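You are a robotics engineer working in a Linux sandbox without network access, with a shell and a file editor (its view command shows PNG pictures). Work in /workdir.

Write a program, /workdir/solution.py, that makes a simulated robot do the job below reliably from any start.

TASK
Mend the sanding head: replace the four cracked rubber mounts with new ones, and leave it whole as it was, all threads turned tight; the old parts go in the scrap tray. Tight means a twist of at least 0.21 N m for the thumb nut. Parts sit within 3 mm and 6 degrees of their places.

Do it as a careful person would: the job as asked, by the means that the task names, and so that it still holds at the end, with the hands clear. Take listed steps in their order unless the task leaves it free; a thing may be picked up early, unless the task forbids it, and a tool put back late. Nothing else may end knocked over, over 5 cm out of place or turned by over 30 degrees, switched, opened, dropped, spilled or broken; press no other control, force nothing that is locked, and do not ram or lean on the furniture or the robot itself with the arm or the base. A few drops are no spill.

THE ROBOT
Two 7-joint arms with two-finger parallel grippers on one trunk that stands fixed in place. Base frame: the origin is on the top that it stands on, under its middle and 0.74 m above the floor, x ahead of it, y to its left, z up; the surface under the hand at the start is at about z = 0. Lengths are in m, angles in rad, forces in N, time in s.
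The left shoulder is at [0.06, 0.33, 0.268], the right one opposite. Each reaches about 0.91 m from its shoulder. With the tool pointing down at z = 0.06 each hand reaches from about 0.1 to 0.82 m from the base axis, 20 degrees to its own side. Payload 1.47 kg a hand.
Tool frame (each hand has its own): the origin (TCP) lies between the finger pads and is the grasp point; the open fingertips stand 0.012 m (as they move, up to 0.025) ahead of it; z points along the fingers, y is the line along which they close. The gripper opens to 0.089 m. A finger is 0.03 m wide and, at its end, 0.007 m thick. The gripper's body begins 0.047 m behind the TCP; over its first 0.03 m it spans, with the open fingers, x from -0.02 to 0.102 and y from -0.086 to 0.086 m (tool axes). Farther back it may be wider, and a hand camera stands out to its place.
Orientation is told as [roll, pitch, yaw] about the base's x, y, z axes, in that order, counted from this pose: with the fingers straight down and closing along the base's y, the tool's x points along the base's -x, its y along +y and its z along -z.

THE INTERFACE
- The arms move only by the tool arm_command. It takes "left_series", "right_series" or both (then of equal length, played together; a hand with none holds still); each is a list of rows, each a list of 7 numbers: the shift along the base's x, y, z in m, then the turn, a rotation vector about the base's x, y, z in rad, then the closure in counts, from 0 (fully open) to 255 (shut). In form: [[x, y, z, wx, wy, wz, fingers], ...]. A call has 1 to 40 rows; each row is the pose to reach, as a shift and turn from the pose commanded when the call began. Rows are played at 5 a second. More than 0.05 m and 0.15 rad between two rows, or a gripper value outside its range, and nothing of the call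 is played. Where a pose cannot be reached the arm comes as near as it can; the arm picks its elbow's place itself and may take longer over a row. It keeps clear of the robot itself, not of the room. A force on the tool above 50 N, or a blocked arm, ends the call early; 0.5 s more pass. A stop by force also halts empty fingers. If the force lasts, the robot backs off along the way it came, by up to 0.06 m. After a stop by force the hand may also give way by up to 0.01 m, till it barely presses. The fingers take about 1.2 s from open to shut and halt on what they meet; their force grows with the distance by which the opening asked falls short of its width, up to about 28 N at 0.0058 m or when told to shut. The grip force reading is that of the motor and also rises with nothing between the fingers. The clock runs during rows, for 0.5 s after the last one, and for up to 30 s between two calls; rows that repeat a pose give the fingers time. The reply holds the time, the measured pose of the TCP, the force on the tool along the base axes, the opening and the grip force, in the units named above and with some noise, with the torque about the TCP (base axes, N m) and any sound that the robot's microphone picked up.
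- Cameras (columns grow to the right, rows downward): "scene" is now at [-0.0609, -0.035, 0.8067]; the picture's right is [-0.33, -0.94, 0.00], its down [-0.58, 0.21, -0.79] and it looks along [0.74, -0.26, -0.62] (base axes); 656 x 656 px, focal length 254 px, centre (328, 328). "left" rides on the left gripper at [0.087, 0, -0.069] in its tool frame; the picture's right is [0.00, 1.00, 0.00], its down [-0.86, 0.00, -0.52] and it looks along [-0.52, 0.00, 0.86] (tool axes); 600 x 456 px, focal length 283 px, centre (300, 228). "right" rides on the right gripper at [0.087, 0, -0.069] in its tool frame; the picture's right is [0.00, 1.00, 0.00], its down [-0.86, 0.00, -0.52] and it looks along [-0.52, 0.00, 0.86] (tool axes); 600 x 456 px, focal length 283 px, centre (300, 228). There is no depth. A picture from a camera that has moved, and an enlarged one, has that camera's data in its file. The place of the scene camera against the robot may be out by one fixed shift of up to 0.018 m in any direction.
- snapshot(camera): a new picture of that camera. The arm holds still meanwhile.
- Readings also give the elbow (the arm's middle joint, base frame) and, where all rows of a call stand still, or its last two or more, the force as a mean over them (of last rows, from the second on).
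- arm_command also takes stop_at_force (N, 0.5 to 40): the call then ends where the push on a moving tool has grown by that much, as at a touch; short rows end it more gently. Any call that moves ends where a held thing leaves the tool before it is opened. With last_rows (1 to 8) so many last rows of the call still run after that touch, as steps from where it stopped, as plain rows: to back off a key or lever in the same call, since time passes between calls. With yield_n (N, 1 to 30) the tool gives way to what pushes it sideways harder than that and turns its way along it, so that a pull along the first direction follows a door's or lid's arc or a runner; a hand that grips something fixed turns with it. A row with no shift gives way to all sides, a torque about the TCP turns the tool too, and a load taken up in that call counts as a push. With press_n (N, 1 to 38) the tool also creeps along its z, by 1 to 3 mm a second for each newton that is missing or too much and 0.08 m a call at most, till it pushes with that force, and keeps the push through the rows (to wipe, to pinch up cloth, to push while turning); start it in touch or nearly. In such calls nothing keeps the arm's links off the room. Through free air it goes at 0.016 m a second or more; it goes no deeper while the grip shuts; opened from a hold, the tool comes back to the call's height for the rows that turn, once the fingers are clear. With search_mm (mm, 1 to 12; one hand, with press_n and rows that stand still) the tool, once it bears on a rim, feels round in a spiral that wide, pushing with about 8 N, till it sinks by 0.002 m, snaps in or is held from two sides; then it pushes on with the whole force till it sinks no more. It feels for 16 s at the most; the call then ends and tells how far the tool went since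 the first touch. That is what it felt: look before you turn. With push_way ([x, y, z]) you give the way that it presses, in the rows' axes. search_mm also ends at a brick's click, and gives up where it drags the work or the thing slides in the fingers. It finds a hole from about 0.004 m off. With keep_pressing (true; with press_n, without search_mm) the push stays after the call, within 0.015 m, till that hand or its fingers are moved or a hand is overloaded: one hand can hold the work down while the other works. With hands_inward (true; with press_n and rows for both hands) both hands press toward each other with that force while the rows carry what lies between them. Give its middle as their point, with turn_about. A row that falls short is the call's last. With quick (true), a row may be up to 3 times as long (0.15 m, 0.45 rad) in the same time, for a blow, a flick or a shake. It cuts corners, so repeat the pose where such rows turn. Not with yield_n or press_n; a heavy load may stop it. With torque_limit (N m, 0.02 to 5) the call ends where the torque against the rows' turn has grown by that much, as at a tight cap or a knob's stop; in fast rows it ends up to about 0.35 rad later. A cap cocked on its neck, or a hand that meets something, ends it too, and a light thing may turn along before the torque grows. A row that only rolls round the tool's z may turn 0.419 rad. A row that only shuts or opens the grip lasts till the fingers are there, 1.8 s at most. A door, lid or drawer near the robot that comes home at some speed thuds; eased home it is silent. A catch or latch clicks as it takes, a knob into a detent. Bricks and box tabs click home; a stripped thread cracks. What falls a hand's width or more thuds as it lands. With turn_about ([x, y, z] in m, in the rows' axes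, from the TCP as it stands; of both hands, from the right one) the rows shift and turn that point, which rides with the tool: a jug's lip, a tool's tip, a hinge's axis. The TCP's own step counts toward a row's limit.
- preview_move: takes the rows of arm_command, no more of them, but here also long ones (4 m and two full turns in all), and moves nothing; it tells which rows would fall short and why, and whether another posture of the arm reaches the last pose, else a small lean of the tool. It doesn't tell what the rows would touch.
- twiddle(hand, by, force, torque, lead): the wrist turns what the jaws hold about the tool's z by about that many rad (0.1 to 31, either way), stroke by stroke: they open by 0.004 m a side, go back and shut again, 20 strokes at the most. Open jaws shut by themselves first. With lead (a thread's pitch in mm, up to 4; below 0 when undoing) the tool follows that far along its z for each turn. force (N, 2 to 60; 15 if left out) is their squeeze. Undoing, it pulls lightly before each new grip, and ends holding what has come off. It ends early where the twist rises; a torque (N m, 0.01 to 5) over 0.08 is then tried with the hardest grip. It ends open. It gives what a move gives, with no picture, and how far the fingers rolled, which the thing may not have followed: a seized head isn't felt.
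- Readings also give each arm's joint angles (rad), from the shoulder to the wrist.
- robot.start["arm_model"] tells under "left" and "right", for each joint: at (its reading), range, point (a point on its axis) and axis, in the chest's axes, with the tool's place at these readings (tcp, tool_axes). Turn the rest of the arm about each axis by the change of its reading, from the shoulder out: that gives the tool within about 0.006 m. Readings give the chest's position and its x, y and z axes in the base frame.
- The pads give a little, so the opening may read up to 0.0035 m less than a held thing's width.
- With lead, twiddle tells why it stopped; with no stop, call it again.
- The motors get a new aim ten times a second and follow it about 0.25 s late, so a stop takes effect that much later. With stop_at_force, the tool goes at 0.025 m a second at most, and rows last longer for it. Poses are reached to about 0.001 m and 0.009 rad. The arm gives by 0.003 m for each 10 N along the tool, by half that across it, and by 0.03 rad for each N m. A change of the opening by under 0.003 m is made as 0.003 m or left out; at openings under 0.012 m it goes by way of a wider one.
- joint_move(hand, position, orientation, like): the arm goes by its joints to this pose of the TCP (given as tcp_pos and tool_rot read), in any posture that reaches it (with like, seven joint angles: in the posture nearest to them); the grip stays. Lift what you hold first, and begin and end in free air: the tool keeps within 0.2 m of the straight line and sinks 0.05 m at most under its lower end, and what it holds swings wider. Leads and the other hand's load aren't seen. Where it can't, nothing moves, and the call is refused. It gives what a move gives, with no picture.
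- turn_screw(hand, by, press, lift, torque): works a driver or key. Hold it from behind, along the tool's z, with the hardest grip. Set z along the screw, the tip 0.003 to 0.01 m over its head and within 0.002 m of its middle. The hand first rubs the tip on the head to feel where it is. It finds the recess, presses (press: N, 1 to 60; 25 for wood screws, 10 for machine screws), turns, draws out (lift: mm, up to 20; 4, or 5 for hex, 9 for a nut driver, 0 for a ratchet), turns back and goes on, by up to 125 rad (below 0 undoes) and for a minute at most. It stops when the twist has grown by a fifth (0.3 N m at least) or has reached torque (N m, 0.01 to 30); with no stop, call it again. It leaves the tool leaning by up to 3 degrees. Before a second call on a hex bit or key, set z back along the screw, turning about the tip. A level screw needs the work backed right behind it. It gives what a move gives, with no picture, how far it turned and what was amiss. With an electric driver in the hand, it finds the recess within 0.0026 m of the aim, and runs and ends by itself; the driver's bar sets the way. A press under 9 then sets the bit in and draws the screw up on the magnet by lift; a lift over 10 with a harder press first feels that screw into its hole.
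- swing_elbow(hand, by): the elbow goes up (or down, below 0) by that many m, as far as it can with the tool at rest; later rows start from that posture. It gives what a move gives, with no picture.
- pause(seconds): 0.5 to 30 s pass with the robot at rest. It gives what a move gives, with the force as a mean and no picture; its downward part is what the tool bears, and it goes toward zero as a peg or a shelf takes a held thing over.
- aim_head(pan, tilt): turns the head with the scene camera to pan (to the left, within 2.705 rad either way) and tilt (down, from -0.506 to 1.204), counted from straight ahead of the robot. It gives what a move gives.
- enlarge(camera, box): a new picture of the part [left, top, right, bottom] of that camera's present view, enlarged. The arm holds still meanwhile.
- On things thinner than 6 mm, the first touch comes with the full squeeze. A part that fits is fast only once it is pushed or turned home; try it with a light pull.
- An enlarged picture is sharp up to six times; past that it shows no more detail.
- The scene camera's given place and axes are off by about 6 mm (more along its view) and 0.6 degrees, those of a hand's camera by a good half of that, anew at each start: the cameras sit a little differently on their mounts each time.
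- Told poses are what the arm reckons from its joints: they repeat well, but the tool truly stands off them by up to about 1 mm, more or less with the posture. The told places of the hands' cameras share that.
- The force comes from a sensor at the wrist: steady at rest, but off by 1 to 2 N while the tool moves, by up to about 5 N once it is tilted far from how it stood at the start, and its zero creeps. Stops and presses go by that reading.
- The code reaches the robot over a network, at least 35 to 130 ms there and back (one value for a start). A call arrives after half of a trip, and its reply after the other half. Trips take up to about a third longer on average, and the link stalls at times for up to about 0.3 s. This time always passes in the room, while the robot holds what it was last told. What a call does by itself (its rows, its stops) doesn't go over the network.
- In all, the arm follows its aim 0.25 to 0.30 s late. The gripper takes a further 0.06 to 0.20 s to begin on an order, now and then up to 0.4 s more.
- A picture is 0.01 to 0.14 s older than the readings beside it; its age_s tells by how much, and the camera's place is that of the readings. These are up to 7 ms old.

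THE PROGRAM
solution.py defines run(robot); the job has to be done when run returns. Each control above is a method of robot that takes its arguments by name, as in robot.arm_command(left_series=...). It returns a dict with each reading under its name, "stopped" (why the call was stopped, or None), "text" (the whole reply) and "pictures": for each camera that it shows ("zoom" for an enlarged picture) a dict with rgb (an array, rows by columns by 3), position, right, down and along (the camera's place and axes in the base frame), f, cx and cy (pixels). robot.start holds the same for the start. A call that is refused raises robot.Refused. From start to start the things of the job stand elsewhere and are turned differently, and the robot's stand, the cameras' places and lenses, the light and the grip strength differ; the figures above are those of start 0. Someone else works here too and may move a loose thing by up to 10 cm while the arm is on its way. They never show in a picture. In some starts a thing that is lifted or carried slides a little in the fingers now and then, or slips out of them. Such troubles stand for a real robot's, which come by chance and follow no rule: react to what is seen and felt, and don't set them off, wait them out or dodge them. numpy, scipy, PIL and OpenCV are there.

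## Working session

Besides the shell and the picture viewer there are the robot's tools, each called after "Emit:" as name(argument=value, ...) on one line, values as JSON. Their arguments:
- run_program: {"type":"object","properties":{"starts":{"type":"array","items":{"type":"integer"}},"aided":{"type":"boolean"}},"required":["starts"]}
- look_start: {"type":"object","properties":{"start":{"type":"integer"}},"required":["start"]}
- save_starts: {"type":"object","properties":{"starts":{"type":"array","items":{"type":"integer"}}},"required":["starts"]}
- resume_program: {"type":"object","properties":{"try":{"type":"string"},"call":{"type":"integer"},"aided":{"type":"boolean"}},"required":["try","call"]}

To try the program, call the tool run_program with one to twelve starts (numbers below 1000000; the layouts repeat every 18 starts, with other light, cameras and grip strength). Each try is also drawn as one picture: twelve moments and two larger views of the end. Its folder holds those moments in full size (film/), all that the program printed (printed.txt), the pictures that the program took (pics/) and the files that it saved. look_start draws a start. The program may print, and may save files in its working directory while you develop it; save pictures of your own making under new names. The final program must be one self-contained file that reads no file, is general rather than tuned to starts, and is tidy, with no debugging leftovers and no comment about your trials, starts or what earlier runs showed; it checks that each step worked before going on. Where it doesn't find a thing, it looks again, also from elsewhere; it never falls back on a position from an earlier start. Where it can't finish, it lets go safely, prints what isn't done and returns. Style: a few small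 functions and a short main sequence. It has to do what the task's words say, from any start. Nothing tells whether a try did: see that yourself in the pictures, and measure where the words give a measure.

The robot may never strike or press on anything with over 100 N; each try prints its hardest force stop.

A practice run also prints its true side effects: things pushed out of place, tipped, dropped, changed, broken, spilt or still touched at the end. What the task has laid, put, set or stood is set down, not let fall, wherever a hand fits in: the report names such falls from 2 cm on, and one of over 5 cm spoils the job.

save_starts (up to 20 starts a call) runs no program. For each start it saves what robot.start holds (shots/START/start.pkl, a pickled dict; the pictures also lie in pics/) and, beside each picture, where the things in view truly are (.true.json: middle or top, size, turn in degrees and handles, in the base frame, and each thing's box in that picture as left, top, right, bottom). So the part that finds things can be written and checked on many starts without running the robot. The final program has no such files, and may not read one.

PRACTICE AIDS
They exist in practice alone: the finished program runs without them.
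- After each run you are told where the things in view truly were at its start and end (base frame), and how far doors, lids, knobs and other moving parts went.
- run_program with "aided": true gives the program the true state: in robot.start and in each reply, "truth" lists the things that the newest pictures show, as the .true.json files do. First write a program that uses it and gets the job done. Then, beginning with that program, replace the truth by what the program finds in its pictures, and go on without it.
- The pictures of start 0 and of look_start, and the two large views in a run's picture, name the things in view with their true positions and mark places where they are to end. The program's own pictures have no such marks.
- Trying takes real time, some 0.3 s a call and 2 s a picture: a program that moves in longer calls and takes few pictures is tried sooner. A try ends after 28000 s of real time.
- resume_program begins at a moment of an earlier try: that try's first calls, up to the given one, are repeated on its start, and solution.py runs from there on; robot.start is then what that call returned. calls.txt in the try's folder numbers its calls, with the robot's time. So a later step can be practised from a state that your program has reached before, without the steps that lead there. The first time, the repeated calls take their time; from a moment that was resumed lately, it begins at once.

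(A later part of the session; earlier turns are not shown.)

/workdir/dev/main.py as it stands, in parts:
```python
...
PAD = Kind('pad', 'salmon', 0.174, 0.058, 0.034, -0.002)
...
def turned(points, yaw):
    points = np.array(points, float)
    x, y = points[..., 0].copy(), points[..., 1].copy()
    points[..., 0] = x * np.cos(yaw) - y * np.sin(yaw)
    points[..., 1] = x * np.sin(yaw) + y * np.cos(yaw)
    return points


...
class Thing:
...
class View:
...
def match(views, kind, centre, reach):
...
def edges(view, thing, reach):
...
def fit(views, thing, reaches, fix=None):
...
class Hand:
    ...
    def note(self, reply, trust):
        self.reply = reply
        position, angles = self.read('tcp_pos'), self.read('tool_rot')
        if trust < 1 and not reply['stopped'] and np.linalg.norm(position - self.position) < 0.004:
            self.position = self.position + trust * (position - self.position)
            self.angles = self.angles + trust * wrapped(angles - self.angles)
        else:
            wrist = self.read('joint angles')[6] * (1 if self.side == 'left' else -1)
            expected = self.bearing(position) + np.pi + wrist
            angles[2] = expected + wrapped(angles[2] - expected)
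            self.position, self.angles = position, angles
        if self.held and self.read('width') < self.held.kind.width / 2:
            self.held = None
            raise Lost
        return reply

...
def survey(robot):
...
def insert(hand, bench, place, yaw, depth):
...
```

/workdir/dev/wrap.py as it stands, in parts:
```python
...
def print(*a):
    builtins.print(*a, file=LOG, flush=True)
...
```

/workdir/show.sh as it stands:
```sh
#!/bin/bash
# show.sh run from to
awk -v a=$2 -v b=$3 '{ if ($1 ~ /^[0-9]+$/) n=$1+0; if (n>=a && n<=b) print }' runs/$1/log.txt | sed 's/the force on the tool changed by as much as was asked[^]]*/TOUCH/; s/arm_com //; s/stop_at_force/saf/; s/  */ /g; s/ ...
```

```bash
cd /workdir; cat > slides.py <<'E'
import re,sys,numpy as np,glob
np.set_printoptions(precision=0,suppress=True,linewidth=200)
for run in sys.argv[1:]:
    print('==',run); p=None; prev=None; w=1
    for l in open(run+'/log.txt'):
        m=re.search(r'^\s+(\d+) .* p=\[([^\]]*)\] r=\[([^\]]*)\].* w=(\S+)',l)
        if m:
            n=m.group(1); p=np.array(m.group(2).split(),float); r=np.array(m.group(3).split(),float); w0=w; w=float(m.group(4))
            if abs(w-w0)>0.002: prev=None
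            if 'saf' in l or 'stop_at' in l or 'press' in l or 'twiddle' in l: prev=None
        elif l.startswith('      T') and p is not None and min(abs(w-x) for x in (0.0153,0.024,0.028,0.058))<0.0011:
            for t in l[8:].split('; '):
                mm=re.match(r'(.*) (\[.*\]) y(\S+) t(\S+)',t); c=np.array(eval(mm.group(2))); d=c-p
                if np.linalg.norm(d[:2])<0.012 and -0.026<d[2]<0:
                    x=np.array([d[0]*np.cos(r[2])+d[1]*np.sin(r[2]),-d[0]*np.sin(r[2])+d[1]*np.cos(r[2]),d[2]])*1e3
                    cur=(mm.group(1),d*1e3,int(mm.group(4)),x)
                    if prev and prev[0]==cur[0] and (abs(cur[1][2]-prev[1][2])>1.8 or abs(cur[2]-prev[2])>2 or min(np.linalg.norm(cur[1][:2]-prev[1][:2]),np.linalg.norm(cur[3][:2]-prev[3][:2]))>2.2): print(n,cur[0],prev[3],prev[2],'->',cur[3],cur[2])
                    prev=cur
        elif l.startswith(('LOST','MOVED','FOUND')): print(n,l.strip()[:150])
E
python3 slides.py runs/011* runs/013*
```

```text
== runs/011_start4
87 MOVED tray [ 0.6074 -0.5485  0.03  ] scrap tra [0.61, -0.56, 0.015] y-40.0 t0
151 MOVED block [ 0.3171 -0.3693  0.016 ] spares bl [0.309, -0.359, 0.008] y-47.0 t0
== runs/011_start6
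86 MOVED tray [0.6263 0.4189 0.03  ] scrap tra [0.634, 0.426, 0.015] y-22.0 t0
213 LOST new mount
216 FOUND new rubbe [0.419, 0.321, 0.024] y51.0 t90
== runs/013_start0
89 MOVED tray [ 0.6532 -0.4936  0.03  ] scrap tra [0.667, -0.493, 0.015] y127.0 t0
147 MOVED block [ 0.4127 -0.2838  0.016 ] spares bl [0.413, -0.277, 0.008] y-35.0 t0
== runs/013_start1
== runs/013_start11
92 MOVED tray [ 0.59   -0.5403  0.03  ] scrap tra [0.593, -0.554, 0.015] y147.0 t0
146 MOVED block [ 0.3781 -0.2663  0.016 ] spares bl [0.386, -0.269, 0.008] y-45.0 t0
== runs/013_start15
27 sanding p [  1.   0. -15.] 0 -> [  1.  -0. -19.] 0
29 sanding p [  1.   0. -19.] 0 -> [ -2.  -0. -18.] 14
== runs/013_start17
89 MOVED tray [ 0.5682 -0.5611  0.03  ] scrap tra [0.571, -0.571, 0.015] y29.0 t0
148 MOVED block [ 0.3628 -0.3377  0.016 ] spares bl [0.357, -0.34, 0.008] y-29.0 t0
== runs/013_start2
== runs/013_start3
89 MOVED tray [0.5871 0.567  0.03  ] scrap tra [0.6, 0.567, 0.015] y54.0 t0
== runs/013_start5
91 MOVED tray [ 0.6137 -0.5407  0.03  ] scrap tra [0.617, -0.55, 0.015] y-52.0 t0
149 MOVED block [ 0.3726 -0.3295  0.016 ] spares bl [0.379, -0.329, 0.008] y-40.0 t0
== runs/013_start6
88 MOVED tray [0.6263 0.4269 0.03  ] scrap tra [0.634, 0.426, 0.015] y-22.0 t0
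== runs/013_start7
== runs/013_start8
== runs/013_start9
```

```bash
cd /workdir; cat > dev/offline.py <<'E'
import sys,pickle,glob,json,re,cv2,numpy as np
np.set_printoptions(precision=2,suppress=True,linewidth=200)
def load(run):
    D=pickle.load(open(f'/workdir/runs/{run}/dev.pkl','rb'))
    fs=[f for f in sorted(glob.glob(f'/workdir/runs/{run}/pics/*.png'),key=lambda f:int(f.split('/')[-1].split('_')[0])) if '/000_' not in f]
    assert len(fs)==len(D['pics']),(len(fs),len(D['pics']))
    for f,p in zip(fs,D['pics']): p['file']=f
    return D
def picture(f):
    j=json.load(open(f[:-4]+'.json')); j['rgb']=cv2.imread(f)[...,::-1].copy()
    return j
E
cat runs/013_start5/pics/006_right.json; echo; cat > /tmp/c1.py <<'E'
import sys; sys.path.insert(0,'dev')
from offline import *
from main import *
for run in ('011_start4','013_start0','013_start5','013_start17','013_start3'):
    D=load(run); H,Y=D['head']; P=[picture(p['file']) for p in D['pics'][:7]]
    views=[View(p,D['white'],D['fix']) for p in P]
    print(run,D['fix']*1e3)
    for v,p in zip(views,D['pics']):
        t=Thing(PAD,H,Y); n=len(edges(v,t,0.004)[0])
        if n<20: print('  few',n); continue
        sh=fit([v],t,(0.005,0.002)); print('  ',np.array(p['arm']['tcp_pos']),p['arm']['tool_rot'][2],n,round(sh,2),turned(t.top-H,-Y)[:2]*1e3,round(np.degrees(t.yaw-Y),2))
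E
python3 /tmp/c1.py
```

```text
{"position": [0.7413, -0.371, 0.3595], "right": [-0.0531, -0.9986, 0.0003], "down": [-0.8537, 0.0455, 0.5189], "along": [-0.5182, 0.0273, -0.8548], "f": 282.9, "cx": 300.0, "cy": 228.0, "age_s": 0.139}
011_start4 [-0.33  4.58  0.31  7.18  1.85  1.72]
   [ 0.5  -0.4   0.29] 2.986 96 0.92 [0.24 0.23] 0.04
   [ 0.51 -0.42  0.21] -2.358 82 0.8 [ 0.43 -0.02] -0.12
   [ 0.51 -0.42  0.2 ] 2.356 96 0.97 [-0.28 -0.01] 0.09
   [ 0.51 -0.42  0.2 ] 0.789 96 0.98 [-0.01 -0.12] -0.01
   [ 0.51 -0.59  0.28] 0.789 66 0.15 [0.02 0.68] 0.6
   [ 0.33 -0.38  0.28] 0.785 90 0.59 [-0.21  0.04] -0.02
  few 0
013_start0 [-0.59 -0.61  1.35  4.64  1.61  1.45]
   [ 0.5  -0.41  0.29] 2.964 96 0.93 [0.31 0.3 ] 0.02
   [ 0.51 -0.41  0.21] -2.353 96 1.0 [ 0.08 -0.16] -0.14
   [ 0.51 -0.41  0.2 ] 2.351 96 0.93 [-0.88 -0.05] 0.04
   [ 0.51 -0.41  0.2 ] 0.786 95 1.0 [ 0.06 -0.06] 0.06
   [ 0.51 -0.58  0.28] 0.785 88 0.33 [-0.7  -0.04] 0.44
   [ 0.32 -0.37  0.28] 0.785 90 0.66 [-0.07 -0.06] 0.09
  few 0
013_start5 [-0.39  0.88  0.91  1.56  2.84  5.49]
   [ 0.66 -0.37  0.29] 3.087 81 0.15 [-1.01  0.  ] -0.08
   [ 0.5  -0.41  0.21] -2.356 83 0.83 [0.1  0.16] 0.09
   [ 0.5  -0.41  0.2 ] 2.355 96 0.72 [-0.14 -0.08] -0.21
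   [ 0.5  -0.41  0.2 ] 0.787 94 0.86 [0.39 0.19] -0.13
   [ 0.5  -0.59  0.28] 0.785 87 0.17 [-0.33 -0.33] -0.11
   [ 0.32 -0.37  0.28] 0.78 91 0.38 [ 0.05 -0.1 ] 0.13
  few 0
013_start17 [-1.78  2.19 -1.18  5.72 10.29 -0.78]
   [ 0.5  -0.4   0.29] 2.974 76 0.58 [0.09 0.77] -0.15
   [ 0.51 -0.41  0.21] -2.355 79 0.74 [ 0.32 -0.04] 0.05
   [ 0.51 -0.41  0.2 ] 2.351 93 0.81 [-0.79 -0.25] -0.33
   [ 0.51 -0.41  0.2 ] 0.787 96 0.93 [ 0.07 -0.03] -0.12
   [ 0.51 -0.58  0.28] 0.782 85 0.23 [0.07 0.17] -0.21
   [ 0.32 -0.37  0.28] 0.78 67 0.18 [-0.18 -0.19] -0.49
  few 0
013_start3 [ 1.79 -0.02  2.06  9.4  -3.32  5.66]
   [0.48 0.43 0.29] -2.906 96 0.95 [ 0.25 -0.01] 0.06
   [0.49 0.44 0.21] -0.78 91 0.95 [ 0.26 -0.03] -0.19
   [0.49 0.44 0.2 ] -2.356 96 0.95 [-0.17  0.4 ] 0.0
   [0.49 0.44 0.2 ] 2.358 95 0.98 [-0.12 -0.15] -0.03
   [0.66 0.44 0.28] 2.356 70 0.06 [-1.95  0.47] 1.32
   [0.44 0.25 0.28] 2.358 84 0.33 [0.47 0.2 ] -0.15
  few 0
```

```bash
cd /workdir; ./show.sh 013_start5 150 168 150 | sed 's/q=.*\]  *//'; grep "LOC new" runs/013_start{0,5,17}/log.txt | cut -c1-100; ./show.sh 013_start5 281 290 260
```

```text
 150 snapshot
MOVED block [ 0.3726 -0.3295 0.016 ] spares bl [0.379, -0.329, 0.008] y-40.0 t0
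 151 t=438.2 p=[ 0.2977 -0.3398 0.1893] r=[ 0.002 -0.002 2.36 ] F=[ 0.1 -0.1 -0.2] w=0.0297 
 152 enlarge
LOC new mount score 0.62 share 1.02 err [-1.5 -0.9] vs expected [-1.5 -0.9]
 153 t=439.5 p=[ 0.3497 -0.3943 0.1903] r=[ 0.001 -0.002 2.361] F=[-0.2 0.2 -0.2] w=0.0297 
 154 t=440.4 p=[ 0.3494 -0.394 0.1901] r=[0.001 0.002 2.361] F=[-0.3 0.2 -0.2] w=0.0297 
 155 t=441.8 p=[ 0.3489 -0.3939 0.0718] r=[ 0.002 -0.001 2.36 ] F=[ 0. 0.3 -0.3] w=0.0297 
 156 t=444.2 p=[ 0.3491 -0.3939 0.0454] r=[0.002 0. 2.36 ] F=[ 0.1 0.1 -0.1] w=0.0297 {'saf': 6} 
 157 t=445.6 p=[ 0.3492 -0.3938 0.0454] r=[0.002 0. 2.36 ] F=[ 0.4 0.4 -0.1] w=0.0152 
 T new rubbe [0.35, -0.394, 0.028] y-40.0 t1
 158 t=447.0 p=[ 0.3491 -0.3938 0.0574] r=[0.002 0.002 2.36 ] F=[ 0.1 0. -0.2] w=0.0152 
 T new rubbe [0.35, -0.394, 0.04] y-40.0 t1
 159 t=448.4 p=[ 0.3489 -0.3936 0.1901] r=[0.002 0. 2.362] F=[ 0.3 0.1 -0.2] w=0.0152 
 T new rubbe [0.35, -0.394, 0.173] y-40.0 t0
 160 enlarge
 161 t=451.6 p=[ 0.5605 -0.4461 0.1896] r=[-0.002 -0.002 0.789] F=[-0.1 0.1 0.1] w=0.0152 
 T new rubbe [0.56, -0.446, 0.172] y-130.0 t1
 162 t=452.7 p=[ 0.5602 -0.4467 0.1208] r=[-0.002 -0.002 0.789] F=[-0.3 0.1 0. ] w=0.0152 
 T new rubbe [0.56, -0.447, 0.104] y-130.0 t1
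 163 enlarge
 T new rubbe [0.56, -0.446, 0.104] y-130.0 t1
 164 t=454.2 p=[ 0.5606 -0.4464 0.1152] r=[-0.002 -0.002 0.789] F=[0.2 0.4 0.6] w=0.0152 {'saf': 4} ["TOUCH]
 T new rubbe [0.56, -0.446, 0.098] y-130.0 t1
insert new mount short 0.006199999999999997
 165 t=460.7 p=[ 0.5626 -0.4439 0.1095] r=[-0.01 0.007 0.787] F=[ 0.7 -0.6 0.5] w=0.0152 {'press_n': 8, 'searc
 T new rubbe [0.562, -0.444, 0.092] y-130.0 t1
searched 0.0005000000000000004
 166 t=461.9 p=[ 0.5626 -0.4438 0.1095] r=[-0.01 0.007 0.787] F=[ 0.1 0.2 -0.2] w=0.0297 
 T new rubbe [0.563, -0.445, 0.092] y-130.0 t0
 167 t=463.1 p=[ 0.5624 -0.4438 0.1395] r=[0. 0.002 0.787] F=[ 0.2 -0.1 -0.2] w=0.0297 
 168 t=464.2 p=[ 0.5629 -0.4436 0.19 ] r=[0. 0.002 0.787] F=[ 0. -0.1 -0.3] w=0.0297 
runs/013_start0/log.txt:LOC new mount score 0.66 share 1.02 err [-1.1 -2. ] vs expected [-1.1 -2. ]
runs/013_start0/log.txt:LOC new mount score 0.60 share 1.02 err [-1.5 -1.8] vs expected [-1.5 -1.8]
runs/013_start0/log.txt:LOC new mount score 0.60 share 1.02 err [-0.5 -1.8] vs expected [-0.5 -1.8]
runs/013_start0/log.txt:LOC new mount score 0.67 share 1.02 err [-1.5 -2. ] vs expected [-1.5 -2. ]
runs/013_start5/log.txt:LOC new mount score 0.62 share 1.02 err [-1.5 -0.9] vs expected [-1.5 -0.9]
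runs/013_start5/log.txt:LOC new mount score 0.61 share 1.02 err [-1.6 -0.7] vs expected [-1.6 -0.7]
runs/013_start5/log.txt:LOC new mount score 0.67 share 1.02 err [-1.  -0.3] vs expected [-1.  -0.3]
runs/013_start5/log.txt:LOC new mount score 0.65 share 1.02 err [-1.  -0.8] vs expected [-1.  -0.8]
runs/013_start17/log.txt:LOC new mount score 0.59 share 1.02 err [-1.   2.8] vs expected [-1.   2.8]
runs/013_start17/log.txt:LOC new mount score 0.60 share 1.02 err [-0.5  2.6] vs expected [-0.5  2.6]
runs/013_start17/log.txt:LOC new mount score 0.61 share 1.02 err [-0.2  1.9] vs expected [-0.2  1.9]
runs/013_start17/log.txt:LOC new mount score 0.64 share 1.02 err [-0.3  2.2] vs expected [-0.3  2.2]
 281 t=642.0 p=[ 0.5044 -0.4148 0.1643] r=[0.002 0.002 2.356] F=[-0.1 0.6 -0.3] w=0.0279 q=[-1.87 -0.54 1.55 2.17 0.62 1.07 0.13] 
 T thumb nut [0.505, -0.414, 0.144] y-45.0 t0
 282 enlarge
 283 t=643.9 p=[ 0.5047 -0.4143 0.1544] r=[0. 0.002 2.358] F=[0.4 0.9 0.5] w=0.0279 q=[-1.89 -0.54 1.58 2.19 0.64 1.04 0.12] {'saf': 4} ["TOUCH]
 T thumb nut [0.506, -0.414, 0.133] y-45.0 t0
insert nut short 0.00789999999999999
 284 twiddle t=708.1 p=[ 0.5052 -0.4145 0.1521] r=[ 0. -0.018 -0.616] F=[0.3 0.1 0. ] w=0.042 q=[-1.92 -0.92 1.48 2.16 0.97 1.27 2.88] {'by': 25, 'lead': 1.25, 'torque': 0.3} ['fingers rolled: 18.675', 'strokes: 7']
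 T thumb nut [0.506, -0.414, 0.13] y-35.0 t0
nut 0.005599999999999994
 285 twiddle t=770.6 p=[ 0.5053 -0.4142 0.1519] r=[-0.012 -0.012 -0.449] F=[ 0.5 0.4 -0.1] w=0.042 q=[-1.91 -0.88 1.49 2.16 0.93 1.25 2.74] {'by': 25, 'lead': 1.25, 'torque': 0.3} ['fingers rolled: 15.533', 'strokes: 6']
 T thumb nut [0.506, -0.414, 0.127] y155.0 t0
nut 0.005399999999999988
 286 twiddle t=805.2 p=[ 0.5051 -0.414 0.1511] r=[-0.005 0.014 1.756] F=[ 0.4 0.3 -0.2] w=0.0425 q=[-1.89 -0.41 1.63 2.22 0.49 0.95 0.83] {'by': 25, 'lead': 1.25, 'torque': 0.3} ['fingers rolled: 3.578', 'strokes: 4', 'stopped: the twist at the wrist rose to t
 T thumb nut [0.506, -0.414, 0.126] y-62.0 t0
nut 0.004599999999999993
 287 t=806.1 p=[ 0.5051 -0.414 0.1511] r=[-0.005 0.014 1.756] F=[ 0.4 0.4 -0.1] w=0.0425 q=[-1.89 -0.41 1.63 2.22 0.49 0.95 0.83] 
 288 t=807.2 p=[ 0.5051 -0.414 0.1817] r=[-0.004 0.002 1.755] F=[0.5 0.4 0. ] w=0.0425 q=[-1.8 -0.39 1.52 2.17 0.46 1.04 0.85] 
 289 t=808.0 p=[ 0.5044 -0.4138 0.1903] r=[-0.004 0.003 1.755] F=[0.3 0.4 0. ] w=0.0425 q=[-1.78 -0.39 1.48 2.15 0.45 1.06 0.86] 
 290 t=809.7 p=[ 0.504 -0.415 0.1999] r=[ 0.002 -0.002 2.368] F=[ 0.1 0.6 -0.3] w=0.0425 q=[-1.68 -0.22 1.43 2.15 0.26 1.04 0.39] 
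```

```bash
cd /workdir; cat > /tmp/c2.py <<'E'
import sys; sys.path.insert(0,'dev')
from offline import *
from main import *
for s in (5,0,1):
    D=pickle.load(open(f'runs/008_start{s}/survey.pkl','rb'))
    print(s)
    for d in D['data']:
        R=Rotation.from_euler('xyz',d['rot']); p=d['pic']
        A=np.array([p['right'],p['down'],p['along']])
        print('  yaw %.2f'%d['rot'][2],R.inv().apply(p['position']-d['p'])*1e3,(R.inv().apply(A)*1000).ravel())
E
python3 /tmp/c2.py
```

```text
5
  yaw 0.79 [-88.17   0.63  69.02] [  -0.67 1000.      1.2   854.99   -0.05  518.61  518.61    1.42 -854.97]
  yaw 2.36 [-85.63   1.81  69.55] [   1.13 1000.     -0.5   855.38   -0.73  518.05  518.02   -1.03 -855.36]
  yaw 2.35 [-86.06   1.3   69.23] [  -1.2   999.99   -1.1   855.41    1.6   518.01  517.97   -0.35 -855.47]
  yaw 0.78 [-88.17   0.72  69.63] [  -0.7   999.99    0.6   855.54    0.32  517.87  517.76    0.85 -855.45]
  yaw 2.36 [-85.98   1.49  69.22] [   0.24  999.99   -0.4   855.27    0.01  518.21  518.12   -0.46 -855.27]
  yaw -2.36 [-85.28  -0.91  69.62] [   0.19  999.99   -1.5   856.78    0.48  515.76  515.77   -1.41 -856.79]
  yaw 2.35 [-85.56   1.41  69.34] [  -2.07  999.99   -0.71  855.6     2.18  517.57  517.63    0.46 -855.65]
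  yaw 1.57 [-86.8    1.45  69.4 ] [  -0.5  1000.01    0.4   855.3     0.19  518.    518.      0.66 -855.31]
0
  yaw 0.79 [-87.53   1.03  69.36] [   1.31  999.99   -1.29  856.49   -0.44  516.09  516.16   -1.71 -856.53]
  yaw 2.36 [-85.77   0.69  69.47] [   0.38  999.99    3.    856.84   -1.79  515.59  515.68    2.28 -856.84]
  yaw 2.35 [-85.49   0.65  69.5 ] [   0.2  1000.      2.7   856.39   -1.58  516.4   516.4     2.29 -856.3 ]
  yaw 0.79 [-87.4    1.06  69.6 ] [  -0.94  999.99   -1.    856.45    1.17  516.2   516.19   -0.43 -856.5 ]
  yaw 2.36 [-85.49   0.89  69.77] [   2.26 1000.01    1.3   856.97   -2.45  515.31  515.41   -0.1  -856.94]
  yaw -2.36 [-86.27  -0.98  69.67] [   0.48  999.99    1.3   855.08   -1.11  518.49  518.44    0.88 -855.04]
  yaw 2.35 [-85.71   0.76  69.5 ] [   0.32 1000.01    1.4   856.53   -0.99  516.1   516.06    1.01 -856.5 ]
  yaw 1.57 [-86.59   1.37  69.16] [  -1.2  1000.      1.8   856.75    0.14  515.83  515.83    2.19 -856.75]
1
  yaw -2.20 [-85.94  -0.68  69.03] [  -0.35 1000.04   -1.2   856.18    0.9   516.72  516.75   -0.7  -856.17]
  yaw -2.35 [-85.98  -0.88  69.16] [  -1.48 1000.     -0.41  856.59    1.41  516.23  516.15    0.46 -856.44]
  yaw -2.36 [-85.98  -1.1   68.93] [  -0.97 1000.     -1.2   855.83    1.43  517.32  517.35   -0.56 -855.77]
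  yaw 2.36 [-85.84   0.3   69.03] [  -1.73 1000.      0.3   855.7     1.38  517.52  517.48    1.06 -855.77]
  yaw -2.36 [-86.19  -0.48  69.33] [  -0.37  999.99   -0.2   856.41    0.5   516.32  516.2     0.06 -856.47]
  yaw -0.79 [-88.1   -0.4   68.82] [  -0.88  999.99   -0.3   855.84    0.85  517.31  517.26    0.25 -855.77]
  yaw -2.36 [-86.47  -1.11  69.04] [  -1.57 1000.06   -1.3   855.75    1.95  517.47  517.41   -0.31 -855.75]
  yaw -3.14 [-85.56  -0.56  68.97] [  -1.31 1000.     -1.6   855.64    1.94  517.49  517.49   -0.63 -855.64]
```

```bash
cd /workdir; ls; wc -l dev/*.py; cat dev/main.py
```

```text
cal0.py
colstat.py
dev
e1.py
e2.py
e3.py
e4.py
e5.py
e6.py
ev.py
fk.py
lib0.py
mont.py
ortho.py
pics
post.py
runs
shots
show.sh
slides.py
solution.py
start0
  527 dev/main.py
   11 dev/offline.py
   84 dev/wrap.py
   14 dev/x1.py
  636 total
from collections import namedtuple

import cv2
import numpy as np
from scipy.optimize import least_squares
from scipy.spatial.transform import Rotation

# log(red / green) and log(blue / green), less those of the green bench
PALETTE = dict(bench=(0, 0), grey=(0.125, 0.15), floor=(0.14, 0.06), salmon=(0.62, 0.0), red=(1.05, -0.03),
               wood=(0.35, -0.33), orange=(0.85, -1.1), brass=(0.3, -0.9), brown=(0.45, -0.25))

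Kind = namedtuple('Kind', 'name colour length width height grip')
PAD = Kind('pad', 'salmon', 0.174, 0.058, 0.034, -0.002)
PLATE = Kind('plate', 'grey floor', 0.170, 0.058, 0.010, 0.0125)
WASHER = Kind('washer', 'grey floor', 0.024, 0.024, 0.006, 0.0203)
NUT = Kind('nut', 'brass', 0.028, 0.028, 0.012, 0.0145)
OLD = Kind('old mount', 'brown', 0.016, 0.016, 0.030, 0.005)
NEW = Kind('new mount', 'orange', 0.016, 0.016, 0.030, 0.005)
TRAY = Kind('tray', 'red', 0.140, 0.110, 0.030, 0)
BLOCK = Kind('block', 'wood', 0.176, 0.080, 0.016, 0)
SEAT_TOP = {PAD: 0.141, NUT: 0.132, WASHER: 0.120, PLATE: 0.114, OLD: 0.104, NEW: 0.104}
MOUNT_HOLES = [(0.062, 0.018), (-0.062, 0.018), (0.062, -0.018), (-0.062, -0.018)]

TRAVEL_Z = 0.19
CAMERA = np.array([-0.087, 0, 0.069])
UP = np.array([0, 0, 1.0])


class Lost(Exception):
    pass


class Unfinished(Exception):
    pass


def turned(points, yaw):
    points = np.array(points, float)
    x, y = points[..., 0].copy(), points[..., 1].copy()
    points[..., 0] = x * np.cos(yaw) - y * np.sin(yaw)
    points[..., 1] = x * np.sin(yaw) + y * np.cos(yaw)
    return points


def wrapped(angle, period=2 * np.pi):
    return (angle + period / 2) % period - period / 2


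def lattice(half_x, half_y, step):
    xs, ys = (np.linspace(-half, half, 2 * int(round(half / step)) + 1) for half in (half_x, half_y))
    return np.stack(np.meshgrid(xs, ys, [0.0], indexing='ij'), -1)[:, :, 0]


class Thing:
    def __init__(self, kind, top, yaw=0.0):
        self.kind, self.top, self.yaw = kind, np.array(top, float), yaw

    def point(self, local):
        return self.top + turned(local, self.yaw)

    def local(self, points):
        return turned(points - self.top, -self.yaw)


# ---------------------------------------------------------------- seeing

def chroma(rgb):
    logs = np.log(cv2.GaussianBlur(rgb.astype('f4'), (0, 0), 1.0) + 4)
    return logs[..., [0, 2]] - logs[..., 1:2], logs[..., 1]


def bench_tint(rgb):
    tint, light = chroma(rgb)
    green = (tint.sum(2) < -0.18) & (abs(tint[..., 0] - tint[..., 1]) < 0.4) & (light > np.log(35))
    return np.median(tint[green], 0) if green.mean() > 0.005 else None


class View:
    def __init__(self, picture, white, fix=np.zeros(6)):
        self.picture = picture
        self.centre = np.array([picture['cx'], picture['cy']]) - 0.5
        tint, self.light = chroma(picture['rgb'])
        self.label = np.argmin([((tint - white - colour) ** 2).sum(2) for colour in PALETTE.values()], 0)
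        self.label[self.light < np.log(30)] = -1
        self.correct(fix)

    def correct(self, fix):
        axes = np.array([self.picture[axis] for axis in ('right', 'down', 'along')])
        self.origin = self.picture['position'] + fix[:3] @ axes
        self.axes = Rotation.from_rotvec(fix[3:]).as_matrix() @ axes

    def pixel(self, points):
        rays = (points - self.origin) @ self.axes.T
        return rays[..., :2] / np.maximum(rays[..., 2:], 1e-3) * self.picture['f'] + self.centre

    def place(self, pixels, z):
        rays = np.c_[(pixels - self.centre) / self.picture['f'], np.ones(len(pixels))] @ self.axes
        return self.origin + rays * (z - self.origin[2]) / rays[:, 2:]

    def sample(self, image, points):
        return cv2.remap(image.astype('f4'), self.pixel(points).astype('f4'), None, cv2.INTER_LINEAR)

    def shows(self, colour, points):
        return self.sample(np.isin(self.label, [list(PALETTE).index(name) for name in colour.split()]), points)


def stencil(kind, yaw, step):
    border = max(2 * step, kind.width / 6)
    half = step * np.ceil((np.hypot(kind.length, kind.width) / 2 + border) / step)
    x, y, _ = np.moveaxis(abs(turned(lattice(half, half, step), -yaw)), -1, 0)
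    beyond = np.hypot(x, y) - kind.width / 2 if kind.length == kind.width else \
        np.maximum(x - kind.length / 2, y - kind.width / 2)
    inside, around = beyond < 0, (beyond >= 0) & (beyond < border)
    return (inside / inside.sum() - around / around.sum()).astype('f4')


def match(views, kind, centre, reach):
    step = kind.width / 14
    points = centre + lattice(reach + kind.length * 0.7, reach + kind.length * 0.7, step)
    mask = np.max([view.shows(kind.colour, points) for view in views], 0)
    near = np.linalg.norm(points - centre, axis=2) <= reach
    yaws = np.radians(np.arange(0, 180, 5)) if kind.length > kind.width else [0.0]
    scores = np.array([cv2.filter2D(mask, -1, stencil(kind, yaw, step)) * near for yaw in yaws])
    turn, i, j = np.unravel_index(scores.argmax(), scores.shape)
    return Thing(kind, points[i, j], yaws[turn]), scores.max()


def rim(kind):
    if kind.length == kind.width:
        angles = np.linspace(0, 2 * np.pi, 48, endpoint=False)
        normals = np.c_[np.cos(angles), np.sin(angles), 0 * angles]
        return normals * kind.width / 2, normals
    along = np.linspace(-0.85, 0.85, 24)[:, None]
    normals = np.repeat([[1, 0, 0], [0, 1, 0], [-1, 0, 0], [0, -1, 0]], len(along), 0)
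    return (normals + turned(normals, np.pi / 2) * np.tile(along, (4, 1))) * [kind.length / 2, kind.width / 2, 0], normals


def edges(view, thing, reach):
    points, normals = rim(thing.kind)
    lines = thing.point(points[:, None] + normals[:, None] * np.linspace(-reach, reach, 31)[:, None])
    inside = view.shows(thing.kind.colour, lines)
    seen = view.sample(np.ones_like(view.light), lines).min(1) > 0.99
    good = seen & (inside[:, :4].mean(1) > 0.9) & (inside[:, -4:].mean(1) < 0.1)
    offsets = (inside.sum(1, keepdims=True) - 15.5) / 15 * reach
    return view.pixel(thing.point(points + normals * offsets))[good], points[good], normals[good]


def fit(views, thing, reaches, fix=None):
    def misfit(x):
        trial = Thing(thing.kind, [x[0], x[1], thing.top[2]], x[2])
        for view in views if fix is not None else []:
            view.correct(x[4:])
        return np.concatenate([((trial.local(view.place(pixels, trial.top[2])) - points) * normals).sum(1) - x[3]
                               for view, (pixels, points, normals) in zip(views, found)] + [[x[3]]])

    x = np.r_[thing.top[:2], thing.yaw, 0, [] if fix is None else fix]
    for reach in reaches:
        found = [edges(view, thing, reach) for view in views]
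        x = least_squares(misfit, x, loss='soft_l1', f_scale=2e-4).x
        thing.top[:2], thing.yaw = x[:2], x[2]
    if fix is not None:
        fix[:] = x[4:]
    return (abs(misfit(x)) < 7e-4).sum() / len(views) / len(rim(thing.kind)[0])


# ---------------------------------------------------------------- moving

class Hand:
    def __init__(self, robot, side):
        self.robot, self.side = robot, side
        self.shoulder = np.array([0.06, 0.33 if side == 'left' else -0.33, 0])
        self.closure, self.held = 0.0, None
        self.fix, self.white = np.zeros(6), None
        self.note(robot.start, trust=1)

    def read(self, name):
        return np.array(self.reply[f'{self.side}_{name}'])

    def note(self, reply, trust):
        self.reply = reply
        position, angles = self.read('tcp_pos'), self.read('tool_rot')
        if trust < 1 and not reply['stopped'] and np.linalg.norm(position - self.position) < 0.004:
            self.position = self.position + trust * (position - self.position)
            self.angles = self.angles + trust * wrapped(angles - self.angles)
        else:
            wrist = self.read('joint angles')[6] * (1 if self.side == 'left' else -1)
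            expected = self.bearing(position) + np.pi + wrist
            angles[2] = expected + wrapped(angles[2] - expected)
            self.position, self.angles = position, angles
        if self.held and self.read('width') < self.held.kind.width / 2:
            self.held = None
            raise Lost
        return reply

    def bearing(self, position):
        return np.arctan2(*(position - self.shoulder)[1::-1])

    def reachable_yaw(self, position, yaw):
        return self.bearing(position) + (yaw - self.bearing(position)) % (2 * np.pi)

    def play(self, rows, trust=0.3, **options):
        series = [[*map(float, row), self.closure] for row in rows]
        return self.note(self.robot.arm_command(**{self.side + '_series': series}, **options), trust)

    def go(self, position, yaw=None, pitch=0.0, step=0.035, **options):
        position = np.array(position, float)
        angles = np.array([0, pitch, self.angles[2] if yaw is None else self.reachable_yaw(position, yaw)])
        while True:
            shift, turn = position - self.position, angles - self.angles
            count = int(max(1, np.ceil(np.linalg.norm(shift) / step), np.ceil(np.linalg.norm(turn) / 0.14)))
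            shares = np.arange(1, min(count, 20) + 1)[:, None] / count
            turns = Rotation.from_euler('xyz', self.angles + shares * turn) * Rotation.from_euler('xyz', self.angles).inv()
            self.position, self.angles = self.position + shares[-1] * shift, self.angles + shares[-1] * turn
            reply = self.play(np.c_[shares * shift, turns.as_rotvec()], **options)
            if count <= 20 or reply['stopped']:
                return not reply['stopped']

    def level(self, z, **options):
        return self.go([*self.position[:2], z], **options)

    def feel(self, z, force=3):
        return not self.level(z, step=0.003, stop_at_force=force)

    def travel(self, position, yaw):
        height = max(TRAVEL_Z, position[2])
        if self.position[2] < TRAVEL_Z - 0.005:
            self.level(TRAVEL_Z)
        self.tuck_elbow()
        self.go([*position[:2], height], yaw)
        if position[2] < height:
            self.go(position, yaw)

    def tuck_elbow(self):
        mirror = np.sign(self.shoulder[1])
        lean = -mirror * turned(self.read('elbow') - self.shoulder, -self.bearing(self.position))[1]
        if lean < 0.04 and np.linalg.norm((self.position - self.shoulder)[:2]) < 0.52:
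            like = self.read('joint angles')
            like[:3] = -np.pi / 2 - mirror * self.bearing(self.position), -0.5, np.pi / 2
            self.note(self.robot.joint_move(hand=self.side, position=self.position.tolist(), like=like.tolist(),
                                            orientation=wrapped(self.angles).tolist()), trust=1)

    def jaws(self, opening):
        self.closure = float(np.clip(255 * (1 - opening / 0.089), 0, 255))
        self.play(np.zeros((1, 6)), trust=0)

    def look(self):
        picture = self.robot.snapshot(camera=self.side)['pictures'][self.side]
        if self.white is None:
            self.white = bench_tint(picture['rgb'])
        return View(picture, self.white, self.fix)

    def zoom(self, point, radius):
        ray = Rotation.from_euler('xyz', self.angles).inv().apply(point - self.position) - CAMERA
        depth = ray @ [0.517, 0, -0.856]
        half = np.clip(283 * radius / depth, 38, 228) * np.array([600 / 456, 1])
        middle = np.clip([300, 228] + 283 * np.array([ray[1], ray @ [0.856, 0, 0.517]]) / depth, half, [600, 456] - half)
        box = [int(round(edge)) for edge in np.r_[middle - half, middle + half]]
        return View(self.robot.enlarge(camera=self.side, box=box)['pictures']['zoom'], self.white, self.fix)


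# ---------------------------------------------------------------- the bench

class Bench:
    STEP = 0.005

    def __init__(self, head, idle_hand):
        self.head, self.idle_hand, self.things = head, idle_hand, []
        self.cells = head.point(lattice(0.6, 0.45, self.STEP)) * [1, 1, 0]
        self.green, self.grey = np.zeros((2, *self.cells.shape[:2]), bool)

    def add(self, view):
        green = view.shows('bench', self.cells) > 0.9
        self.green |= cv2.morphologyEx(green.astype('u1'), cv2.MORPH_OPEN, np.ones((3, 3))) > 0
        self.grey |= view.shows('grey', self.cells) > 0.9

    def outline(self):
        return cv2.fillConvexPoly(np.zeros(self.green.shape, 'u1'), cv2.convexHull(cv2.findNonZero(self.green.astype('u1'))), 1) > 0

    def at(self, grid, points):
        index = np.round(self.head.local(points)[..., :2] / self.STEP).astype(int) + np.array(grid.shape) // 2
        index = np.clip(index, 0, np.array(grid.shape) - 1)
        return grid[index[..., 0], index[..., 1]]

    def obstacles(self, but=None):
        u, v, _ = np.moveaxis(self.head.local(self.cells), -1, 0)
        outline = self.outline()
        unknown = ~self.green & (outline | (v > 0) & outline.any(1, keepdims=True)) & ((abs(u) > 0.1) | (abs(v) > 0.08))
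        clouds = [self.head.point(lattice(0.086, 0.038, 0.01) - [0, 0, 0.061]), self.head.point(lattice(0.055, 0.055, 0.01) - [0, 0, 0.133]),
                  self.head.point(lattice(0.012, 0.03, 0.01) + [0, 0.065, -0.07]),
                  self.idle_hand + lattice(0.1, 0.1, 0.02) + UP]
        for thing in self.things:
            half = np.array([thing.kind.length, thing.kind.width]) / 2
            unknown &= (abs(thing.local(self.cells)[..., :2]) > half + 0.025).any(2)
            if thing is not but:
                clouds.append(thing.point(rim(thing.kind)[0] if thing.kind is TRAY else lattice(*half, 0.008)))
        unknown = cv2.morphologyEx(unknown.astype('u1'), cv2.MORPH_OPEN, np.ones((3, 3))) > 0
        clouds.append(self.cells[::2, ::2][unknown[::2, ::2]] + 0.27 * UP)
        return np.vstack([cloud.reshape(-1, 3) for cloud in clouds])


def hand_boxes(opening):
    """back, front, half width, underside"""
    half = opening / 2
    return [(-0.015, 0.015, half + 0.008, -0.025), (-0.018, 0.018, half + 0.016, -0.015), (-0.02, 0.02, half + 0.03, 0.01),
            (-0.02, 0.02, half + 0.042, 0.025), (-0.102, 0.02, 0.05, 0.047), (-0.02, 0.02, 0.086, 0.047), (-0.102, 0.05, 0.06, 0.08)]


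def room(cloud, position, yaw, boxes):
    x, y, z = turned(cloud - position, -yaw).T
    return min(np.max([back - x, x - front, abs(y) - half, 2 * (under - z)], 0).min() for back, front, half, under in boxes)


def opening_for(kind):
    return kind.width + 0.014


def parking_place(hand, bench, kind, supports):
    cloud = bench.obstacles()
    margin = np.max([cv2.distanceTransform(bare.astype('u1'), cv2.DIST_L2, 3) for bare in supports], 0) * bench.STEP
    footprint = lattice(kind.length / 2, kind.width / 2, 0.01).reshape(-1, 3)
    boxes = hand_boxes(opening_for(kind)) + [(-kind.length / 2, kind.length / 2, kind.width / 2, -0.1)]
    best = None
    for spot in bench.cells[::3, ::3][margin[::3, ::3] > kind.width / 2 + 0.01]:
        for yaw in bench.head.yaw + np.pi * np.array([1, 0.5, 1.5]):
            edge = bench.at(margin, spot + turned(footprint, yaw)).min()
            if edge < 0.01 or not 0.24 < np.linalg.norm(spot - hand.shoulder) < 0.66:
                continue
            space = room(cloud, spot + (kind.height + kind.grip) * UP, yaw, boxes)
            score = min(space, 0.03) + 0.3 * min(edge, 0.05) - 0.05 * np.linalg.norm((spot - bench.head.top)[:2]) \
                - 0.002 * abs(yaw - bench.head.yaw - np.pi)
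            if best is None or score > best[0]:
                best = score, space, Thing(kind, spot + kind.height * UP, yaw)
    return best


def grip_yaw(hand, bench, thing, top=None):
    top = thing.top if top is None else top
    cloud = bench.obstacles(but=thing)
    round_part = thing.kind.length == thing.kind.width
    yaws = bench.head.yaw + np.radians(np.arange(0, 360, 15)) if round_part else thing.yaw + np.array([0, np.pi])

    def merit(yaw):
        twist = hand.reachable_yaw(top, yaw) - hand.bearing(top)
        space = room(cloud, top + thing.kind.grip * UP, yaw, hand_boxes(opening_for(thing.kind)))
        return min(space, 0.02) - 0.001 * abs(wrapped(yaw - bench.head.yaw - np.pi)) - (abs(twist - np.pi) > 2.7)
    return max(yaws, key=merit)


# ---------------------------------------------------------------- the job

def first_guess(robot):
    views = [View(picture, bench_tint(picture['rgb'])) for picture in robot.start['pictures'].values()
             if bench_tint(picture['rgb']) is not None]
    floor = lattice(0.8, 0.8, 0.01)
    green = np.max([view.shows('bench', floor) for view in views], 0) * (np.linalg.norm(floor, axis=2) < 0.75) > 0.9
    middle = np.median(floor[green], 0)
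    pad, score = match(views, PAD, middle + SEAT_TOP[PAD] * UP, 0.3)
    return pad.top if score > 0.2 else middle + SEAT_TOP[PAD] * UP


def survey(robot):
    guess = first_guess(robot)
    side, idle = ('left', 'right') if guess[1] > 0 else ('right', 'left')
    hand = Hand(robot, side)
    hand.level(0.305)
    hand.go([*guess[:2], 0.305])
    hand.go([*guess[:2], 0.29], hand.bearing(guess) + np.pi)
    views = [hand.look()]
    head, score = match(views, PAD, guess, 0.2)
    head.yaw = hand.bearing(head.top) + wrapped(head.yaw - hand.bearing(head.top), np.pi)
    print('head', guess, head.top, head.yaw, score)
    for turn, place in ((1.5, (0, 0, 0.07)), (1, (0, 0, 0.06)), (0.5, (0, 0, 0.06))):
        hand.go(head.point(place), head.yaw + turn * np.pi)
        views.append(hand.look())
    for turn, place in ((0.5, (0.12, -0.12, 0.14)), (0.5, (-0.16, -0.1, 0.14)), (1, (-0.2, -0.02, 0.12))):
        hand.travel(head.point(place), head.yaw + turn * np.pi)
        views.append(hand.look())
    share = fit(views, head, (0.012, 0.005, 0.002), hand.fix)
    print('calib', share, head.top, np.degrees(head.yaw), hand.fix)
    bench = Bench(head, np.array(robot.start[idle + '_tcp_pos']))
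    for view in views:
        bench.add(view)
    for kind in (TRAY, BLOCK):
        thing, score = match(views, kind, head.top * [1, 1, 0] + 0.016 * UP, 0.35)
        thing.top[2] = kind.height
        print(kind.name, thing.top, np.degrees(thing.yaw), score)
        bench.things.append(thing)
    return hand, bench


def look_down(hand, bench, thing):
    yaw = bench.head.yaw + np.pi
    height = np.array([*thing.top[:2], TRAVEL_Z])
    if thing.kind.length > thing.kind.width:
        hand.travel(height + max(0, thing.top[2] - 0.1) * UP + turned([-0.015, 0, 0], yaw + wrapped(thing.yaw - yaw, np.pi)), yaw + wrapped(thing.yaw - yaw, np.pi))
        return hand.zoom(thing.top, 0.14)
    hand.travel(height + turned([0.075, 0, 0], yaw), yaw)
    return hand.zoom(thing.top, 0.035)


def locate(hand, bench, thing):
    view = look_down(hand, bench, thing)
    found, score = match([view], thing.kind, thing.top, 0.02)
    share = fit([view], found, (0.004, 0.0015))
    dev_locate(thing, found, score, share)


def pick(hand, bench, thing, yaw=None):
    yaw = grip_yaw(hand, bench, thing) if yaw is None else yaw
    grip = thing.top + thing.kind.grip * UP
    hand.travel(np.array([*grip[:2], TRAVEL_Z]), yaw)
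    hand.jaws(opening_for(thing.kind))
    hand.level(thing.top[2] + 0.032)
    if hand.feel(grip[2], 6):
        print('touch at pick', hand.position[2] - grip[2])
    if thing.kind is NUT and thing.top[2] > 0.1:
        for _ in range(6):
            reply = hand.note(hand.robot.twiddle(hand=hand.side, by=-25, lead=-1.25), 1)
            if hand.read('width') < thing.kind.width + 0.002:
                break
    hand.jaws(0)
    hand.held = thing
    hand.level(hand.position[2] + 0.012, step=0.004)
    hand.level(TRAVEL_Z)
    hand.zoom(hand.position - 0.018 * UP, 0.1 if thing.kind.length > 0.1 else 0.03)


def release(hand):
    kind, hand.held = hand.held.kind, None
    hand.jaws(opening_for(kind))
    hand.level(hand.position[2] + 0.03, step=0.015)


def set_down(hand, bench, top, yaw):
    thing = hand.held
    hand.travel(top + (thing.kind.grip + 0.015) * UP, yaw)
    hand.feel(top[2] + thing.kind.grip - 0.012)
    print('set down', thing.kind.name, 'dz', hand.position[2] - thing.kind.grip - top[2])
    thing.top, thing.yaw = top.copy(), yaw
    release(hand)


def insert(hand, bench, place, yaw, depth):
    thing = hand.held
    seat = place + thing.kind.grip * UP
    hand.travel(seat + (depth + 0.006) * UP, yaw)
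    hand.zoom(hand.position - 0.018 * UP, 0.1 if thing.kind.length > 0.1 else 0.03)
    hand.feel(seat[2] - 0.004, 4)
    short = hand.position[2] - seat[2]
    print('insert', thing.kind.name, 'short', short)
    if thing.kind is PAD:
        hand.play(np.zeros((10, 6)), trust=1, press_n=25)
        print('pressed', hand.position[2] - seat[2])
    elif thing.kind is NUT:
        hand.held = None
        for _ in range(5):
            reply = hand.note(hand.robot.twiddle(hand=hand.side, by=25, lead=1.25, torque=0.3), 1)
            print('nut', hand.position[2] - seat[2])
            if 'stopped' in reply['text']:
                break
        hand.held = thing
    elif short > 0.002:
        hand.play(np.zeros((2, 6)), trust=1, press_n=8, search_mm=4)
        print('searched', hand.position[2] - seat[2])
    thing.top = place.copy()
    release(hand)


def transfer(hand, bench, thing, deliver, yaw=None, look=True):
    for attempt in range(3):
        try:
            if look:
                locate(hand, bench, thing)
            pick(hand, bench, thing, yaw)
            return deliver()
        except Lost:
            print('LOST', thing.kind.name)
            hand.jaws(0.089)
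            dev_search(hand, bench, thing)
            look, yaw = True, None
    raise Unfinished


def run(robot):
    hand, bench = survey(robot)
    head = bench.head
    tray, block = bench.things
    along, across = head.yaw + np.pi, head.yaw + np.pi / 2
    spots = {}
    for kind in (PLATE, NUT, WASHER, PAD):
        best = parking_place(hand, bench, kind, [bench.green])
        if best is None or best[1] < 0.015:
            best = parking_place(hand, bench, kind, [bench.green, bench.grey & (np.linalg.norm(bench.cells, axis=2) < 0.5)])
        print('park', kind.name, best[:2], head.local(best[2].top), np.degrees(best[2].yaw - head.yaw))
        spots[kind] = best[2]
        bench.things.append(best[2])
    dev_map(bench)
    for kind in (PAD, NUT, WASHER, PLATE):
        thing = spots[kind]
        top, yaw = thing.top, thing.yaw
        thing.top, thing.yaw = np.array([*head.top[:2], SEAT_TOP[kind]]), along
        transfer(hand, bench, thing, lambda: set_down(hand, bench, top, yaw), along, look=False)
    holes = [np.array([*head.point([u, v, 0])[:2], SEAT_TOP[NEW]]) for u, v in MOUNT_HOLES]
    for hole, (a, b) in zip(holes, ((1, 1), (1, -1), (-1, 1), (-1, -1))):
        old = Thing(OLD, hole)

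        def scrap():
            dev_update(tray)
            top = tray.point([0.03 * a, 0.02 * b, 0.004])
            set_down(hand, bench, top, grip_yaw(hand, bench, old, top))
        try:
            transfer(hand, bench, old, scrap, across, look=False)
        except Unfinished:
            print('SKIP')
    for hole in holes:
        new = dev_new(hand, bench, block)
        try:
            transfer(hand, bench, new, lambda: insert(hand, bench, hole, across, 0.006))
        except Unfinished:
            print('SKIP')
    for kind, depth in ((PLATE, 0.028), (WASHER, 0.018), (NUT, 0.012), (PAD, 0.02)):
        transfer(hand, bench, spots[kind], lambda: insert(hand, bench, np.array([*head.top[:2], SEAT_TOP[kind]]), along, depth))
        if kind is not PAD:
            hand.travel(np.array([*head.top[:2], 0.2]), along)
            hand.zoom(head.top - 0.02 * UP, 0.1)
    hand.travel(head.top + 0.1 * UP, along)
    hand.look()
```

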